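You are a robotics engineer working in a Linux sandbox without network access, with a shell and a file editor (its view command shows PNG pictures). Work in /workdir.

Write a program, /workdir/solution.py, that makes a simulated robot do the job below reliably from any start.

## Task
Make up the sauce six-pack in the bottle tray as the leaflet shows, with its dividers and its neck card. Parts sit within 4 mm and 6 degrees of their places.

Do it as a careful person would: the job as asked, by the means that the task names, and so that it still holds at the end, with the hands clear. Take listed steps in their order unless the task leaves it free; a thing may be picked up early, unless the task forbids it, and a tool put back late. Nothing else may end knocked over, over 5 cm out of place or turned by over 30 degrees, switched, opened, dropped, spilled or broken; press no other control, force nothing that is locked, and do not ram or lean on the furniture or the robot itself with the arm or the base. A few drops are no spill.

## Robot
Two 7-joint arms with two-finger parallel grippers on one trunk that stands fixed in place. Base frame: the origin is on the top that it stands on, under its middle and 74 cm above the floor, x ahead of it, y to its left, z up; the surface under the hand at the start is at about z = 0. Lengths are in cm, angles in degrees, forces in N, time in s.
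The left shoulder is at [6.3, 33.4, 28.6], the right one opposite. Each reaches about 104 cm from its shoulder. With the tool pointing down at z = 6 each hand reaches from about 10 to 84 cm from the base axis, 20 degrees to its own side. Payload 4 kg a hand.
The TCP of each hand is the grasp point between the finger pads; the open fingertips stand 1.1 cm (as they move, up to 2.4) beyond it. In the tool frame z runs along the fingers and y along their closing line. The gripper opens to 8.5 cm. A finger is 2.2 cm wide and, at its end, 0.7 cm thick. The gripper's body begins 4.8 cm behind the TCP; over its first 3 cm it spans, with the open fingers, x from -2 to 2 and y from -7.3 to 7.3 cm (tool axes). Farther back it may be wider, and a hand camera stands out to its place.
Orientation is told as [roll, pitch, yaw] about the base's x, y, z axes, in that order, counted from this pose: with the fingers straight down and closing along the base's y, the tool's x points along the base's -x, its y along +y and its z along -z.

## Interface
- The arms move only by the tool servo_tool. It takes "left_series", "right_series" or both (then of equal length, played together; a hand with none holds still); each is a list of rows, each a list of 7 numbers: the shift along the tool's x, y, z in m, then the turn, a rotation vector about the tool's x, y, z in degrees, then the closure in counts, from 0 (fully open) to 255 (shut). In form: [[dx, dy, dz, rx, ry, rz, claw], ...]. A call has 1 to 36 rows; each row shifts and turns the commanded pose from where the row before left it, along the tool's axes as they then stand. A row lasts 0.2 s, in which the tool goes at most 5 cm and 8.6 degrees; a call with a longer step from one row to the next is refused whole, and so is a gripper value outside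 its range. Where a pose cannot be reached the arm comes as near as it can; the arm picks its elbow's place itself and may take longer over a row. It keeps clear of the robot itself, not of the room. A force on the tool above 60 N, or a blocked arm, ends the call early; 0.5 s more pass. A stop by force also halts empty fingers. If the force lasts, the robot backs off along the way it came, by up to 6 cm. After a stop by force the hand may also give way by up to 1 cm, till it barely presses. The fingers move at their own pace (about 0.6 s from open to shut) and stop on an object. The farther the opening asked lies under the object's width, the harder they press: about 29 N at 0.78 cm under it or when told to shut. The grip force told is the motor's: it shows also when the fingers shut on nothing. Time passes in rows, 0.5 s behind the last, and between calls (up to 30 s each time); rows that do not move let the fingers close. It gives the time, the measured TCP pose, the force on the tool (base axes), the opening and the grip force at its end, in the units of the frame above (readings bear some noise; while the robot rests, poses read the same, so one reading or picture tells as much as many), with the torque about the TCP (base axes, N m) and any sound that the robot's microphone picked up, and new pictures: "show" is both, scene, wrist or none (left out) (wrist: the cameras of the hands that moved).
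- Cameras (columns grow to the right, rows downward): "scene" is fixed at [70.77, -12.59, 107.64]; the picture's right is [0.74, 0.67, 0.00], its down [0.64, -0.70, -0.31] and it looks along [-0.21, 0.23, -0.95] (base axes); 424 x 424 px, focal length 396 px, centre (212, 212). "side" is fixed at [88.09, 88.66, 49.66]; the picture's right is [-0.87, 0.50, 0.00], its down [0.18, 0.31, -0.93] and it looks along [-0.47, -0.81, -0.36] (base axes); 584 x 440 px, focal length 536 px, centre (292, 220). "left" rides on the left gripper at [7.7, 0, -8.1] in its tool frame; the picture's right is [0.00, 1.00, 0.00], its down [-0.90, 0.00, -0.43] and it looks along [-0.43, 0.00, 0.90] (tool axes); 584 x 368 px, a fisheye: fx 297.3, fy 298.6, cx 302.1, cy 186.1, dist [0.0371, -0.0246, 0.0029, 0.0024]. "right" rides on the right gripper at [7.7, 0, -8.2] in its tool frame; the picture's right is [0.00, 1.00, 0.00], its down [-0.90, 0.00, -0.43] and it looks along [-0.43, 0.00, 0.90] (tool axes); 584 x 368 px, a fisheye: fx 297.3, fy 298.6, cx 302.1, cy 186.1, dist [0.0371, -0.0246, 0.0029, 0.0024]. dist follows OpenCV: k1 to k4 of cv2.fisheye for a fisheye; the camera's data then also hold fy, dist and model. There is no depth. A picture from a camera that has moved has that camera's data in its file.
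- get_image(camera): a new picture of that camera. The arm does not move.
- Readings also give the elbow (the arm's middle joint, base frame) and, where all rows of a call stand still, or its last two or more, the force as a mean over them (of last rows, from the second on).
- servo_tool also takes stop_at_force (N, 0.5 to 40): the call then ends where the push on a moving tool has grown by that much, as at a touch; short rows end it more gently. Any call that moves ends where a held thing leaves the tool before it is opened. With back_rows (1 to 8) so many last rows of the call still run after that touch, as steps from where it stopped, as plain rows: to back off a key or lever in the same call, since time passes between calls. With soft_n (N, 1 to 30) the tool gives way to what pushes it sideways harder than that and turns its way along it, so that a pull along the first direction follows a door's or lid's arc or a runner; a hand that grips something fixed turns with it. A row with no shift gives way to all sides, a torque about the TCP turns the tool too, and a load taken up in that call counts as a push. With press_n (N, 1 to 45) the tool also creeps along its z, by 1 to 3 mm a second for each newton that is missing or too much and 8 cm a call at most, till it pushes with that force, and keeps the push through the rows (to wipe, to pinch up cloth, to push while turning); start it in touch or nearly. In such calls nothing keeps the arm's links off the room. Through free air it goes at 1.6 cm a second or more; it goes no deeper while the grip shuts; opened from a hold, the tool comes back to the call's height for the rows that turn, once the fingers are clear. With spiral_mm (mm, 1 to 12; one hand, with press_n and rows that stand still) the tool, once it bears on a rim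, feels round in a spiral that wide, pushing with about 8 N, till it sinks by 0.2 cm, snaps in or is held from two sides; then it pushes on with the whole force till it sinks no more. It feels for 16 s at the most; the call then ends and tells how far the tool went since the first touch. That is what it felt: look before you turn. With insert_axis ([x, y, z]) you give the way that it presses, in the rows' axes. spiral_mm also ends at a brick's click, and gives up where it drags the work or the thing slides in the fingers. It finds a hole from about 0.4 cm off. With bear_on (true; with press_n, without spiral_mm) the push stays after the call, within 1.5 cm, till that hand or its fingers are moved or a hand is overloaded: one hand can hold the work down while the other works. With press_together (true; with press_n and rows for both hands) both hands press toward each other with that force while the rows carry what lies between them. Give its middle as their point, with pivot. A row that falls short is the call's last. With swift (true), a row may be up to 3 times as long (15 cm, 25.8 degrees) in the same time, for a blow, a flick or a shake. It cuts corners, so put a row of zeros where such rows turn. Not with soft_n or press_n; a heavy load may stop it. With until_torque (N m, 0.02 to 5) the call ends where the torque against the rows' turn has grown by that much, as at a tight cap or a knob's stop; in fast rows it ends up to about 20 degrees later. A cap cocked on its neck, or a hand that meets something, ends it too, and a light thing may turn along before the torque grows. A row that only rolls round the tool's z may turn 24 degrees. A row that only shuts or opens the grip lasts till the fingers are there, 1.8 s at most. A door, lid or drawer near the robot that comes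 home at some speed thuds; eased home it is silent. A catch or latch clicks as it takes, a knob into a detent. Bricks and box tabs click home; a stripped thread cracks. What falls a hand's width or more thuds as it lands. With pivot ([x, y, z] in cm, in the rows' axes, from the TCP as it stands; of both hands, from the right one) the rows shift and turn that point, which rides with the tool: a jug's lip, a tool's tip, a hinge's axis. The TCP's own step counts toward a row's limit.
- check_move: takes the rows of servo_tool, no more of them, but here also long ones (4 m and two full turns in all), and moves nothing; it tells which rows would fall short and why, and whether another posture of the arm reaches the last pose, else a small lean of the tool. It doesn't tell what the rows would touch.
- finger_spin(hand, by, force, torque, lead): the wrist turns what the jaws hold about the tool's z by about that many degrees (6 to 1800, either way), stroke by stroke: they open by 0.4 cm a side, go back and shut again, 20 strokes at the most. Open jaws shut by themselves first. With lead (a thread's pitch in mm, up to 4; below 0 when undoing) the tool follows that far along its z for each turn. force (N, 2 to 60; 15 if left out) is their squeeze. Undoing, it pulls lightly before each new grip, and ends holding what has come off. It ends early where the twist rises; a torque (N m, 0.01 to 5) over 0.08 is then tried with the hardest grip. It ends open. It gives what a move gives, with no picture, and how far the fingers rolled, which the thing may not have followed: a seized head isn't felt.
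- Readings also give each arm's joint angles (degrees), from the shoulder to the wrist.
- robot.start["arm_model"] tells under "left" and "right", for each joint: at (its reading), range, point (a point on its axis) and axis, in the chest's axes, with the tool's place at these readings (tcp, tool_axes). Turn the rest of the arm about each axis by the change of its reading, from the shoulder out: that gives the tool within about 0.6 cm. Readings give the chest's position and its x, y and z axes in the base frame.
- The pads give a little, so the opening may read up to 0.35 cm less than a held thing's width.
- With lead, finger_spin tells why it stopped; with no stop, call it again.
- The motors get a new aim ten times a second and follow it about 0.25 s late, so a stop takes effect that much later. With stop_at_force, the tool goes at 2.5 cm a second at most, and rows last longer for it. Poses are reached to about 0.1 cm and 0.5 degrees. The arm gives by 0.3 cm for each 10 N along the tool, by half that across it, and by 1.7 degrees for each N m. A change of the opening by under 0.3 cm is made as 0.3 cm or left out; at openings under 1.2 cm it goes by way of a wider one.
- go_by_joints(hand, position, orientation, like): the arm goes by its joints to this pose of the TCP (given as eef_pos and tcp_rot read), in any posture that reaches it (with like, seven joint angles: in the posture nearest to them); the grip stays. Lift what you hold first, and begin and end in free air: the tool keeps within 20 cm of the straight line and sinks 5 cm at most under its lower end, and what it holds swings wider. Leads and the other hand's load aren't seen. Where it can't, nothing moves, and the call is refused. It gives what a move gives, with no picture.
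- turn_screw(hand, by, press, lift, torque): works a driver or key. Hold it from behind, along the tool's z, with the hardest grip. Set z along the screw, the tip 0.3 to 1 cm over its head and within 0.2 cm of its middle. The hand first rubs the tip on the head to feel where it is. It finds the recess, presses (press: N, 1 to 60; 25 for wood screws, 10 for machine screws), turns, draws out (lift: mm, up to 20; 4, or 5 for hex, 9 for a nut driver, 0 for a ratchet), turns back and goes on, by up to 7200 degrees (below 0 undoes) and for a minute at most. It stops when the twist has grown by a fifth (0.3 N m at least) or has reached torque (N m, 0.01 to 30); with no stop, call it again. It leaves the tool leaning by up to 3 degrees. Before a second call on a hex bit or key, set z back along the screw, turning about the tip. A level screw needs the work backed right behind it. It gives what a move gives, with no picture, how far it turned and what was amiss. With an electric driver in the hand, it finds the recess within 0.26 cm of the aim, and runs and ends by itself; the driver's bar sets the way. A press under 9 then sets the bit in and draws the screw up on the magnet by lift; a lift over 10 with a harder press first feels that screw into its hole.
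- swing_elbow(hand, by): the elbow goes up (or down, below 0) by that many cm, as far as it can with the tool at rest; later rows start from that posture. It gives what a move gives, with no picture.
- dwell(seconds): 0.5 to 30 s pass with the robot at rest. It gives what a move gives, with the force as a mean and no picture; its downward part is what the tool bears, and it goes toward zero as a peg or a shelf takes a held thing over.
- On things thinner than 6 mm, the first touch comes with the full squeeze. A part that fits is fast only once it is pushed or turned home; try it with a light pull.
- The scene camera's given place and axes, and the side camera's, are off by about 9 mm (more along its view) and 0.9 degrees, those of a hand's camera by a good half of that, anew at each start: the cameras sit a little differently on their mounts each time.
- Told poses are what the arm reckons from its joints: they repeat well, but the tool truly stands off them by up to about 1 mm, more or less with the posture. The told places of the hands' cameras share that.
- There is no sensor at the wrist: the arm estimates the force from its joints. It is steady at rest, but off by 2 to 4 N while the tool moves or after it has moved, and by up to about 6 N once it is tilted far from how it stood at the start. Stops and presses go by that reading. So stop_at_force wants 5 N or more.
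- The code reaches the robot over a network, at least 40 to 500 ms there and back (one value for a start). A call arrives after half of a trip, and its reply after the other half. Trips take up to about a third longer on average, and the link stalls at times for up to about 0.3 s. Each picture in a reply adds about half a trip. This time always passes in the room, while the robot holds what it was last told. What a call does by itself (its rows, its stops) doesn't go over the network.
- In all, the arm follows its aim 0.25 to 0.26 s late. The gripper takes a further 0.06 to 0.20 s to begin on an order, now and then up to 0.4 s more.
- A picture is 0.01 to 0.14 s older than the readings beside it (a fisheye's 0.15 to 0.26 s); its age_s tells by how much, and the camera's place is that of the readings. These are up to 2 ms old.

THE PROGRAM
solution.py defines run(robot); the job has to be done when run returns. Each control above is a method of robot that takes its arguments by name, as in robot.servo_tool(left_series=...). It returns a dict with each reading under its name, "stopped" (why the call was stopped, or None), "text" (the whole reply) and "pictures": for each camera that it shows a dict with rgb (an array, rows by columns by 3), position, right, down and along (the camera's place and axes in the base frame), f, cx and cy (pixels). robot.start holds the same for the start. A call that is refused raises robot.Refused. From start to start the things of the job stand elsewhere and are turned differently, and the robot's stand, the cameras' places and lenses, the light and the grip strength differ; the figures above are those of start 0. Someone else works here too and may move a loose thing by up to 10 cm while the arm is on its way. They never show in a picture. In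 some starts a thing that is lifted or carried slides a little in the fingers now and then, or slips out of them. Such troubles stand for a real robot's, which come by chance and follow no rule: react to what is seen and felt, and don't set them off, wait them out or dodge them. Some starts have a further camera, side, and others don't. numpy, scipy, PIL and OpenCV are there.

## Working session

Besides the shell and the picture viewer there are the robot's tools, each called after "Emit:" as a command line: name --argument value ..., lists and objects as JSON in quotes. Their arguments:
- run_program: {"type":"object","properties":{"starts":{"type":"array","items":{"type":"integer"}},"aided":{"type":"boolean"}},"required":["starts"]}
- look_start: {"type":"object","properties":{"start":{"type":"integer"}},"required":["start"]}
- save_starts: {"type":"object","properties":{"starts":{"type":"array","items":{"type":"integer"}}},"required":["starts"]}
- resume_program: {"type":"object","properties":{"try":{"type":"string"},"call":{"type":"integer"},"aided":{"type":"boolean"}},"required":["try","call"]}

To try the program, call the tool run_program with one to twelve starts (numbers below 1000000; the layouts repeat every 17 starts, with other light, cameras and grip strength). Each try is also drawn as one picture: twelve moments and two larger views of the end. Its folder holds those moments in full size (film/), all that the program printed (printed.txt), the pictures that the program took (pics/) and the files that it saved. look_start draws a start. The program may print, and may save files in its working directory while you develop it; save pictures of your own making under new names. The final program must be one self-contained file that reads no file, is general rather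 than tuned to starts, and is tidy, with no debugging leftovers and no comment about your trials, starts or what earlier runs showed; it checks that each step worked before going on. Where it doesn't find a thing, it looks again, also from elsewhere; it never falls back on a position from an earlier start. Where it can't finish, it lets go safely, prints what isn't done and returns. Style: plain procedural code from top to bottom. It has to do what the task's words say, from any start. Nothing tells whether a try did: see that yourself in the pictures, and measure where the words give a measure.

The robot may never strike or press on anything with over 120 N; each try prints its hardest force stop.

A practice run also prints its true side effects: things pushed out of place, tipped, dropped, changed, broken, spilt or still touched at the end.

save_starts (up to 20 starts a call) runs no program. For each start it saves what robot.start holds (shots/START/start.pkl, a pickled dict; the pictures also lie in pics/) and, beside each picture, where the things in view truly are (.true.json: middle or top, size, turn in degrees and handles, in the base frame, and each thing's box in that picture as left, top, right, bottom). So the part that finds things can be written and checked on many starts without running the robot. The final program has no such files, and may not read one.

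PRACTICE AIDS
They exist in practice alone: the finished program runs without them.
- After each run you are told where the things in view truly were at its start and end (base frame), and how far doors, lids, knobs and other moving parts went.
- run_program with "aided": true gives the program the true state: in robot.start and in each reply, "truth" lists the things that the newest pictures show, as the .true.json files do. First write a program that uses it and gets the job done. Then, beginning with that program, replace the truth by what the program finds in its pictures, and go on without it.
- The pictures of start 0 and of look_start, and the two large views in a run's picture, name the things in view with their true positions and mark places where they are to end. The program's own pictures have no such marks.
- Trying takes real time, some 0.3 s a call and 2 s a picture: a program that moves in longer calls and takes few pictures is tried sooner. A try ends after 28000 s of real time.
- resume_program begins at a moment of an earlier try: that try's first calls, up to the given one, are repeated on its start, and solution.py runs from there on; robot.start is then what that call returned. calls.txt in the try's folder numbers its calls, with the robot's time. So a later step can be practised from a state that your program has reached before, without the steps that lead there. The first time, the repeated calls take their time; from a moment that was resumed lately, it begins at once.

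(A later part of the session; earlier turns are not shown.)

```bash
cd /workdir && cp -r src tmp/src_v7 && cat build.sh && ./build.sh && wc -l solution.py src/*.py
```

```text
#!/bin/bash
# ./build.sh [dev files...]
cd /workdir && cat src/*.py "$@" > solution.py && python -c "import ast;ast.parse(open('solution.py').read())" && wc -l solution.py
2008 solution.py
  2008 solution.py
   115 src/10_base.py
    54 src/15_shapes.py
   382 src/20_arm.py
   416 src/30_vision.py
   489 src/40_plan.py
   245 src/45_find.py
   307 src/50_job.py
  4016 total
```

```bash
cd /workdir && cat src/10_base.py src/15_shapes.py src/20_arm.py
```

```text
"""Make up the sauce six-pack: dividers, bottles and neck card, in the leaflet's order.

Lengths are in cm. A pose is a 4 x 4 matrix in the base frame. The frame of a part has its
origin in the middle of its foot, x along its length and z up.
"""
import functools
import itertools
import time
import warnings

import cv2
import numpy as np
from numpy.lib.stride_tricks import sliding_window_view
from scipy.ndimage import uniform_filter
from scipy.spatial import ConvexHull
from scipy.spatial.transform import Rotation

warnings.filterwarnings("ignore", "Gimbal lock")

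# ---------------------------------------------------------------- the parts

PITCH = 5.3
PLY = 0.3
TRAY = (8.1, 5.45, 5.2)
TRAY_FRAME = (10.1, 7.45, 0.6)
TRAY_FLOOR = 0.3
RACK = (4.0, 5.6, 2.0)
RACK_GROOVES = (-4, 0, 4)
RACK_FLOOR = 0.6
DIVIDER_HEIGHT = 5.8
DIVIDER_HALF = {"long": 8.6, "short": 5.95}
BOTTLE_HEIGHT = 12.9
BOTTLE_RADIUS = 2.3
BOTTLE_SHOULDER = 7.4
CAP_RADIUS = 1.3
NECK_CARD = (7.8, 5.15, 6.4)
NECK_CARD_SEAT = 9.3
COLOURS = ("green", "red", "yellow")
NAMES = {"tray": "tray", "rack": "divider rack", "leaflet": "leaflet", "long": "long divider", "short": "short divider",
         "card": "neck card", **{colour: colour + " bottle" for colour in COLOURS}}

# The leaflet's steps: the part, and its place in the tray (x, y, z, yaw).
STEPS = [
    ("long", (0, 0, TRAY_FLOOR, 0)),
    ("short", (-PITCH / 2, 0, TRAY_FLOOR, 90)),
    ("short", (PITCH / 2, 0, TRAY_FLOOR, 90)),
    ("green", (0, PITCH / 2, TRAY_FLOOR, 0)),
    ("green", (0, -PITCH / 2, TRAY_FLOOR, 0)),
    ("red", (PITCH, PITCH / 2, TRAY_FLOOR, 0)),
    ("red", (-PITCH, -PITCH / 2, TRAY_FLOOR, 0)),
    ("yellow", (-PITCH, PITCH / 2, TRAY_FLOOR, 0)),
    ("yellow", (PITCH, -PITCH / 2, TRAY_FLOOR, 0)),
    ("card", (0, 0, NECK_CARD_SEAT, 0)),
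]

HANDS = ("left", "right")
OPEN = 8.5
PICTURE_AGE = 0.3


class Trouble(Exception):
    """A step that did not work."""


# ---------------------------------------------------------------- poses

def frame(x=0.0, y=0.0, z=0.0, yaw=0.0, pitch=0.0, roll=0.0):
    T = np.eye(4)
    T[:3, :3] = Rotation.from_euler("xyz", [roll, pitch, yaw], degrees=True).as_matrix()
    T[:3, 3] = x, y, z
    return T


DOWN = frame(pitch=180)
inv = np.linalg.inv


def nudge(v):
    """The pose of a shift v[:3] and a rotation vector v[3:] in degrees."""
    T = np.eye(4)
    T[:3, :3] = cv2.Rodrigues(np.radians(np.asarray(v[3:6], float)))[0]
    T[:3, 3] = v[:3]
    return T


def twist(T):
    """The inverse of nudge."""
    return np.r_[T[:3, 3], Rotation.from_matrix(T[:3, :3]).as_rotvec(degrees=True)]


def carry(T, points):
    return np.asarray(points, float) @ T[:3, :3].T + T[:3, 3]


def raised(T, height):
    T = np.array(T)
    T[..., 2, 3] += height
    return T


def yaw_of(T):
    return np.degrees(np.arctan2(T[1, 0], T[0, 0]))


def lean_of(T):
    return np.degrees(np.arccos(np.clip(T[..., 2, 2], -1, 1)))


def norm(v):
    return np.sqrt(np.sum(np.square(v), axis=-1))


def upright(T, z):
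    """The same pose, standing straight at a height."""
    return frame(T[0, 3], T[1, 3], z, yaw_of(T))


# ---------------------------------------------------------------- shapes

def slab(*sections):
    """The corners of a convex piece, from its level sections (half length, half width, height)."""
    return np.array([(a * x, b * y, z) for x, y, z in sections for a in (-1, 1) for b in (-1, 1)], float)


def lathe(*sections):
    """Points on a convex round piece, from its sections (radius, height)."""
    return np.array([(r * np.cos(a), r * np.sin(a), z) for r, z in sections for a in np.radians(range(0, 360, 15))])


def block(x, y, z):
    return slab((x, y, 0), (x, y, z))


def divider_shape(half):
    body = half - 0.9
    return [slab((body - 0.4, 0.15, 0), (body, 0.15, 0.8), (body, 0.15, 3.2)),
            slab((half, 0.15, 3.1), (half, 0.15, DIVIDER_HEIGHT))]


# Each kind of thing as a camera sees it: a union of convex pieces, less its holes.
BOTTLE = [lathe((2.15, 0), (2.23, 0.4), (2.23, 7.7), (1.85, 8.4), (1.06, 9.7)), lathe((1.06, 9), (1.06, 11.5)),
          lathe((1.25, 11.25), (1.25, BOTTLE_HEIGHT))]
LEAFLET_BOARD = frame(0, -9.63, 0, roll=-29.7)
SHAPES = {"tray": [block(*TRAY_FRAME), block(*TRAY)],
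          "rack": [block(*RACK)],
          "leaflet": [carry(LEAFLET_BOARD, block(21.2, 0.15, 30.6)), block(21.2, 9.63, 0.2)],
          "card": [block(*NECK_CARD[:2], 0.3), slab((5, 0.15, 0.3), (4.5, 0.15, 5.6), (3.7, 0.15, NECK_CARD[2]))],
          **{kind: divider_shape(half) for kind, half in DIVIDER_HALF.items()},
          **{colour: BOTTLE for colour in COLOURS}}
HOLES = {"card": [lathe((1.55, 0.15)) + (x, y, 0) for x in (-PITCH, 0, PITCH) for y in (-PITCH / 2, PITCH / 2)]}
HOLE_CENTRES = np.array([hole.mean(0) for hole in HOLES["card"]])
TRAY_WALLS = ([block(TRAY[0], 0.15, TRAY[2]) + (0, s * (TRAY[1] - 0.15), 0) for s in (-1, 1)]
              + [block(0.15, *TRAY[1:]) + (s * (TRAY[0] - 0.15), 0, 0) for s in (-1, 1)])


@functools.lru_cache(None)
def faces_of(kind):
    """The convex pieces of a thing, each with the planes of its faces."""
    pieces = [SHAPES[kind][0], *TRAY_WALLS] if kind == "tray" else SHAPES[kind]
    return [(piece, np.unique(ConvexHull(piece).equations.round(4), axis=0)) for piece in pieces]


def middle_of(kind):
    corners = np.concatenate(SHAPES[kind])
    return (corners.min(0) + corners.max(0)) / 2


def centre_of(thing):
    return carry(thing["pose"], middle_of(thing["kind"]))


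# ---------------------------------------------------------------- kinematics

def arm_model(start, hand):
    """Joint axes and tool pose of an arm that stands straight up."""
    told = start["arm_model"][hand]
    chest = np.eye(4)
    chest[:3, :3] = np.array(start["chest axes"]).T
    chest[:3, 3] = start["chest position"]
    tool = np.eye(4)
    tool[:3, :3] = Rotation.from_matrix(np.array(told["tool_axes"]).T).as_matrix()
    tool[:3, 3] = told["tcp"]
    axes = np.array(told["axis"]) @ chest[:3, :3].T
    arm = {"point": carry(chest, told["point"]), "axis": axes / norm(axes)[:, None], "tool": chest @ tool}
    tools, points, axes = forward(arm, -np.radians(told["at"])[None])
    return {"point": points[0], "axis": axes[0], "tool": tools[0], "range": np.radians(told["range"])}


def turns(axis, angles):
    K = np.cross(np.eye(3), axis)
    return np.eye(3) + np.sin(angles)[:, None, None] * K + (1 - np.cos(angles))[:, None, None] * (K @ K)


def forward(arm, q):
    """Tool poses, joint points and joint axes for rows of joint angles."""
    T = np.tile(np.eye(4), (len(q), 1, 1))
    step = T.copy()
    points, axes = [], []
    for point, axis, angles in zip(arm["point"], arm["axis"], q.T):
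        points.append(T[:, :3, :3] @ point + T[:, :3, 3])
        axes.append(T[:, :3, :3] @ axis)
        step[:, :3, :3] = turns(axis, angles)
        step[:, :3, 3] = point - step[:, :3, :3] @ point
        T = T @ step
    return T @ arm["tool"], np.stack(points, 1), np.stack(axes, 1)


def track(arm, q, goals, rounds=4):
    """The least change of the joints that brings the tool to the goals, and whether it does."""
    for _ in range(rounds + 1):
        T, points, axes = forward(arm, q)
        turn = 0.5 * np.cross(T[:, :3, :3], goals[:, :3, :3], axis=1).sum(2)
        miss = np.c_[(goals[:, :3, 3] - T[:, :3, 3]) / 30, turn]
        J = np.concatenate([np.cross(axes, T[:, None, :3, 3] - points) / 30, axes], 2)
        change = J @ np.linalg.solve(J.transpose(0, 2, 1) @ J + 1e-4 * np.eye(6), miss[..., None])
        q = q + np.clip(change[..., 0], -0.4, 0.4)
    return q, norm(miss) < 2e-3


def postures(arm, goals, swivels=(0, -30, 30, -60, 60)):
    """Elbow-up postures for tool poses: the joint angles and the index of each one's goal."""
    index, swivel, flip = (np.array(v) for v in zip(*itertools.product(range(len(goals)), swivels, (1, -1))))
    goals = np.asarray(goals)[index]
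    height = arm["point"][:, 2]
    upper, fore, hand = height[3] - height[1], height[5] - height[3], arm["tool"][2, 3] - height[5]
    wrist = goals[:, :3, 3] - hand * goals[:, :3, 2] - [*arm["point"][0, :2], height[1]]
    a = np.zeros((len(index), 7))
    a[:, 2] = np.radians(swivel)
    a[:, 3] = np.arccos(np.clip((norm(wrist) ** 2 - upper ** 2 - fore ** 2) / (2 * upper * fore), -1, 0.99))
    out, up = fore * np.sin(a[:, 3]), upper + fore * np.cos(a[:, 3])
    ahead, aside = out * np.cos(a[:, 2]), out * np.sin(a[:, 2])
    a[:, 1] = np.arccos(np.clip(wrist[:, 2] / np.hypot(ahead, up), -1, 1)) - np.arctan2(ahead, up)
    a[:, 0] = np.arctan2(wrist[:, 1], wrist[:, 0]) - np.arctan2(aside, ahead * np.cos(a[:, 1]) + up * np.sin(a[:, 1]))
    signs = np.sign(arm["axis"].sum(1))
    M = (forward(arm, a * signs)[0][:, :3, :3] @ arm["tool"][:3, :3].T).transpose(0, 2, 1)
    M = M @ goals[:, :3, :3] @ arm["tool"][:3, :3].T
    a[:, 4] = np.arctan2(flip * M[:, 1, 2], flip * M[:, 0, 2])
    a[:, 5] = flip * np.arccos(np.clip(M[:, 2, 2], -1, 1))
    a[:, 6] = np.arctan2(flip * M[:, 2, 1], -flip * M[:, 2, 0])
    q, reached = track(arm, a * signs, goals)
    q = (q + np.pi) % (2 * np.pi) - np.pi
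    good = reached & (joint_room(arm, q).min(1) > np.radians(2)) & (np.abs(q[:, 4]) < np.radians(125))
    return q[good], index[good]


def joint_room(arm, q):
    return np.minimum(q - arm["range"][:, 0], arm["range"][:, 1] - q)


# ---------------------------------------------------------------- clearance

def finger_reach(opening):
    """How far the fingertips stand beyond the TCP."""
    return 2.3 - 1.2 * (opening / OPEN) ** 2.5


def hand_balls(opening):
    """Balls (x, y, z, radius) that fill the hand, in the tool frame."""
    tip, half = finger_reach(opening), opening / 2
    balls = [(0, 0, -11.5, 4.1), (0, 0, -16, 4.1), (0, 0, -21, 4.2), (0, 0, -26, 4.5), (0, 0, -31, 5.4),
             (5.3, 0, -11, 2.0), (-4.2, 0, -10, 2.4)]
    for s in (-1, 1):
        balls += [(0, 2 * s, -7.2, 2.6), (7.9, s, -9.8, 2.2), (6, 2.6 * s, -15.2, 2.7),
                  (0, s * (half + 1.7), tip - 5.1, 1.65), (0, s * (4.8 + 0.1 * opening), -6.2 - 0.2 * opening, 1.7),
                  (0, s * (3.3 + 0.3 * opening), -4.5 - 0.15 * opening, 1.6)]
        for x in (-0.55, 0.55):
            balls += [(x, s * (half + 0.35), tip - 0.5, 0.55), (x, s * (half + 0.65), tip - 1.5, 0.65),
                      (x, s * (half + 0.65), tip - 2.9, 0.7)]
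    return np.array(balls)


def link_balls(points):
    """Balls along the upper arm and the forearm, for rows of joint points."""
    balls = [np.c_[points[:, a] + share * (points[:, b] - points[:, a]), np.full(len(points), radius)]
             for a, b, share, radius in [(1, 3, 0, 6.8), (1, 3, 0.2, 6.8), (1, 3, 0.4, 5.5), (1, 3, 0.6, 5.0),
                                         (1, 3, 0.8, 6.3), (1, 3, 1, 6.8), (3, 5, 0.25, 6.0), (3, 5, 0.5, 4.5),
                                         (3, 5, 0.75, 4.5)]]
    return np.stack(balls, 1)


def solid(T, x, y, z, radius=0.0):
    """A box over the ranges x, y and z of the frame T, grown sideways by a radius."""
    low, high = np.array([x, y, z], float).T
    return inv(T @ frame(*(low + high) / 2))[:3], (high - low) / 2, radius


def fixed_solids(arms):
    """The camera mast and the two arm bases."""
    solids = [solid(frame(), (0, 0), (0, 0), (0, 9), 5.6), solid(frame(), (-9, 4), (0, 0), (8, 12.5), 4.0),
              solid(frame(-0.5, 0, 11, pitch=-12.5), (0, 0), (0, 0), (0, 63), 3.5),
              solid(frame(-13, 0, 80), (-3, 3), (-7, 7), (-9, 9), 5.0)]
    for arm in arms.values():
        solids.append(solid(frame(*arm["point"][0, :2]), (-2, 0), (0, 0), (0, 26), 5.2))
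    return solids


def distance_to(solids, points, table=True):
    """The distance from each point to the nearest solid, or to the table."""
    nearest = points[..., 2] + (0 if table else np.inf)
    for into, half, radius in solids:
        d = np.abs(points @ into[:, :3].T + into[:, 3]) - half
        side = np.hypot(np.maximum(d[..., 0], 0), np.maximum(d[..., 1], 0)) - radius
        side += np.minimum(np.maximum(d[..., 0], d[..., 1]), 0)
        gap = np.hypot(np.maximum(side, 0), np.maximum(d[..., 2], 0)) + np.minimum(np.maximum(side, d[..., 2]), 0)
        nearest = np.minimum(nearest, gap)
    return nearest


def ball_room(solids, balls):
    """The least gap between a set of balls and the solids or the table, for rows of them."""
    return (distance_to(solids, balls[..., :3]) - balls[..., 3]).min(1)


def ball_gap(a, b):
    """The least gap between two sets of balls, for rows of them."""
    squares = norm(a[..., :, None, :3]) ** 2 + norm(b[..., None, :, :3]) ** 2
    apart = np.sqrt(np.abs(squares - 2 * a[..., :3] @ np.swapaxes(b[..., :3], -1, -2)))
    return (apart - a[..., :, None, 3] - b[..., None, :, 3]).min((1, 2))


def placed_balls(tools, balls):
    centres = balls[:, :3] @ tools[:, :3, :3].transpose(0, 2, 1) + tools[:, None, :3, 3]
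    return np.concatenate([centres, np.broadcast_to(balls[:, 3:], (len(tools), len(balls), 1))], 2)


def surroundings(job, hand, opening, solids, load=None, other=None):
    """What a move of one arm has to keep apart: its hand and load, the solids and the other arm.

    other is the posture of the other arm, if that is not its present one.
    """
    q = joints(job, other_hand(hand)) if other is None else other
    tool, points, _ = forward(job["arms"][other_hand(hand)], q[None])
    balls = hand_balls(opening)
    if load is not None:
        balls = np.r_[balls, np.c_[load, np.full(len(load), 0.2)]]
    return {"arm": job["arms"][hand], "balls": balls, "solids": solids + job["fixed"],
            "other": np.r_[link_balls(points)[0], placed_balls(tool, hand_balls(OPEN))[0]]}


def clearance(room, q):
    """The least gap between the arm and anything else, for rows of joint angles."""
    if len(q) > 300:
        return np.concatenate([clearance(room, half) for half in np.array_split(q, 2)])
    tools, points, _ = forward(room["arm"], q)
    hand, links = placed_balls(tools, room["balls"]), link_balls(points)
    return np.minimum.reduce([ball_room(room["solids"], np.concatenate([hand, links[:, 2:]], 1)),
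                              ball_gap(hand, links[:, :4]) - 0.5,
                              ball_gap(np.concatenate([hand, links], 1), room["other"]) - 1.0])


def other_hand(hand):
    return HANDS[1 - HANDS.index(hand)]


# ---------------------------------------------------------------- planning

def strain(arm, q):
    """How awkward postures are: near joint limits, with a straight wrist or with the elbow swung out."""
    near_limit = np.maximum(1 - joint_room(arm, q) / np.radians([25, 15, 25, 10, 25, 10, 20]), 0)
    straight = np.maximum(1 - np.abs(q[:, [5, 3]]) / np.radians([20, 35]), 0)
    return 3 * (near_limit ** 2).sum(1) + 2 * (straight ** 2).sum(1) + 0.7 * q[:, 2] ** 2 + 0.15 * q[:, 4] ** 2


def backed(tools, distance):
    """Tool poses moved out of their grips: upward where the fingers close sideways, else back along them."""
    tools = np.array(tools)
    tools[..., :3, 3] += distance * np.where(np.abs(tools[..., 2, 1:2]) < 0.1, (0, 0, 1), -tools[..., :3, 2])
    return tools


def strokes(room, goals, height, least=0.1):
    """Postures from which the tool can go in a straight line of some length into one of the goals.

    Returns the joint angles at the top of each stroke, the index of its goal and its cost.
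    """
    arm, goals = room["arm"], np.asarray(goals)
    free = np.flatnonzero(ball_room(room["solids"], placed_balls(goals, room["balls"])) > least)
    if not len(free):
        return np.zeros((0, 7)), free, np.zeros(0)
    q, index = postures(arm, goals[free])
    index = free[index]
    cost = np.zeros(len(q))
    steps = int(np.ceil(height / 3))
    for step in range(steps + 1):
        if not len(q):
            break
        before = q
        q, good = track(arm, q, backed(goals[index], height * step / max(steps, 1)), 2)
        gap = clearance(room, q)
        swing = np.abs(q - before).max(1)
        good &= (gap > least) & (joint_room(arm, q).min(1) > np.radians(2)) & (swing < np.radians(20))
        cost = np.maximum(cost, strain(arm, q) + 8 * swing ** 2 + 2 * np.maximum(1 - gap / 2.5, 0) ** 2)
        q, index, cost = q[good], index[good], cost[good]
    return q, index, cost


def travel(a, b):
    """A measure of the time between postures."""
    return np.abs(a - b).max(-1) + 0.2 * norm((a - b)[..., :6])


def between(a, b, step=2.0):
    change = np.degrees(np.abs(b - a)) * [1, 1, 1, 1, 0.6, 0.6, 0.25]
    return np.linspace(a, b, int(change.max() / step) + 2)


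def route(room, start, goal, keep=None):
    """Postures to go through, in straight lines of the joints, without touching anything.

    keep is a direction in the tool frame that has to stay roughly upright on the way.
    """
    arm = room["arm"]
    ends = np.array([start, goal])
    end_gaps = clearance(room, ends)
    end_tools = forward(arm, ends)[0]

    def passable(a, b):
        q = between(a, b)
        tools = forward(arm, q)[0]
        if keep is not None and (tools[:, 2, :3] @ keep).min() < np.cos(np.radians(30)):
            return False
        away = norm(tools[:, None, :3, 3] - end_tools[:, :3, 3])
        needed = np.minimum((end_gaps - 0.3 + 0.1 * away).min(1), 1.5)
        return bool(np.all(clearance(room, q) > needed))

    if passable(start, goal):
        return [goal]
    random = np.random.default_rng(0)
    for spread in (0.3, 0.6, 1.0, 1.5):
        count = 150
        share = random.choice([0, 0, 0.25, 0.5, 0.75, 1, 1], (count, 1))
        q = start + share * (goal - start)
        tools = forward(arm, q)[0]
        tools[:, :3, 3] += spread * np.c_[random.normal(0, 8, (count, 2)), random.uniform(0, 20, count)]
        q = track(arm, q, tools, 6)[0]
        q = np.clip(q, arm["range"][:, 0] + 0.1, arm["range"][:, 1] - 0.1)
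        q = q[clearance(room, q) > 1.5]
        q = q[np.argsort(travel(start, q) + travel(q, goal) + forward(arm, q)[0][:, 2, 3] / 40)][:60]
        firsts, lasts = [], []
        for via in q:
            first, last = passable(start, via), passable(via, goal)
            if first and last:
                return [via, goal]
            firsts += [via] * first
            lasts += [via] * last
        pairs = sorted(itertools.product(firsts, lasts),
                       key=lambda p: travel(start, p[0]) + travel(*p) + travel(p[1], goal))
        for first, last in pairs[:60]:
            if passable(first, last):
                return [first, last, goal]
    return None


# ---------------------------------------------------------------- moving

def joints(job, hand):
    return np.radians(job["reading"][hand + "_joint angles"])


def tool_pose(job, hand):
    roll, pitch, yaw = job["reading"][hand + "_tcp_rot"]
    return frame(*job["reading"][hand + "_eef_pos"], yaw, pitch, roll) @ DOWN


def opening_of(job, hand):
    return job["reading"][hand + "_opening"]


def rows_to(job, hand, goal, step):
    """Rows of servo_tool from the commanded pose straight to the goal."""
    T = job["aim"][hand]
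    shift = goal[:3, 3] - T[:3, 3]
    turn = twist(inv(T) @ goal)[3:]
    count = int(max(norm(shift) / step, norm(turn) / (2 * step))) + 1
    rows = []
    for _ in range(count):
        move = np.r_[T[:3, :3].T @ shift, turn] / count
        rows.append([*(move[:3] / 100).tolist(), *move[3:].tolist(), job["claw"][hand]])
        T = T @ nudge(move)
    return rows


def slide_to(job, hand, goal, step=3.0, **options):
    """Move the tool in a straight line. Returns why it stopped early, or None."""
    rows = rows_to(job, hand, goal, step)
    for first in range(0, len(rows), 36):
        job["reading"] = job["robot"].servo_tool(**{hand + "_series": rows[first:first + 36]}, show="none", **options)
        stopped = job["reading"]["stopped"]
        if stopped:
            break
    now = tool_pose(job, hand)
    miss = twist(inv(goal) @ now)
    if not stopped and (norm(miss[:3]) > 0.6 or norm(miss[3:]) > 2.5):
        stopped = "fell short"
    job["aim"][hand] = now if stopped else goal
    return stopped


def set_grip(job, hand, opening):
    job["claw"][hand] = int(round(255 * (1 - opening / OPEN)))
    job["reading"] = job["robot"].servo_tool(**{hand + "_series": [[0] * 6 + [job["claw"][hand]]]}, show="none")
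    return opening_of(job, hand)


def pieces(arm, a, b):
    """Cut a line of the joints so that the tool stays close to a straight line on each piece."""
    places = forward(arm, np.linspace(a, b, 15))[0][:, :3, 3]
    bow = norm(places - np.linspace(places[0], places[-1], 15)).max()
    if bow < 14 and places[:, 2].min() > min(places[0, 2], places[-1, 2]) - 3:
        return [b]
    return pieces(arm, a, (a + b) / 2) + pieces(arm, (a + b) / 2, b)


def swing_to(job, hand, q):
    """One move by the joints. Returns why it did not arrive, or None."""
    goal = forward(job["arms"][hand], q[None])[0][0]
    angles = Rotation.from_matrix((goal @ DOWN)[:3, :3]).as_euler("xyz", degrees=True)
    try:
        job["reading"] = job["robot"].go_by_joints(hand=hand, position=goal[:3, 3].tolist(),
                                                   orientation=angles.tolist(), like=np.degrees(q).tolist())
    except job["robot"].Refused:
        return "refused"
    stopped = job["reading"]["stopped"]
    job["aim"][hand] = tool_pose(job, hand) if stopped else goal
    if not stopped and np.abs(joints(job, hand) - q).max() > np.radians(25):
        return "another posture"
    return stopped


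def follow(job, hand, way):
    """Go through the postures of a route, halving a move that is refused. Returns why it did not arrive, or None."""
    for via in way:
        ahead = pieces(job["arms"][hand], joints(job, hand), via)
        while ahead:
            stopped = swing_to(job, hand, ahead[0])
            if stopped == "refused" and np.abs(ahead[0] - joints(job, hand)).max() > np.radians(10):
                ahead.insert(0, (joints(job, hand) + ahead[0]) / 2)
            elif stopped:
                return stopped
            else:
                del ahead[0]
    return None


def rest_posture(job, hand):
    """The arm turned out to its own side with the hand high, clear of the work and of the other arm."""
    arm = job["arms"][hand]
    q = np.radians([0, -10, 0, 85, 0, 100, 0.0])
    q[0] = np.radians(105) * np.sign(arm["point"][0, 1]) * np.sign(arm["axis"][0, 2])
    q[6] = np.clip(joints(job, hand)[6], -2.5, 2.5)
    return q
```

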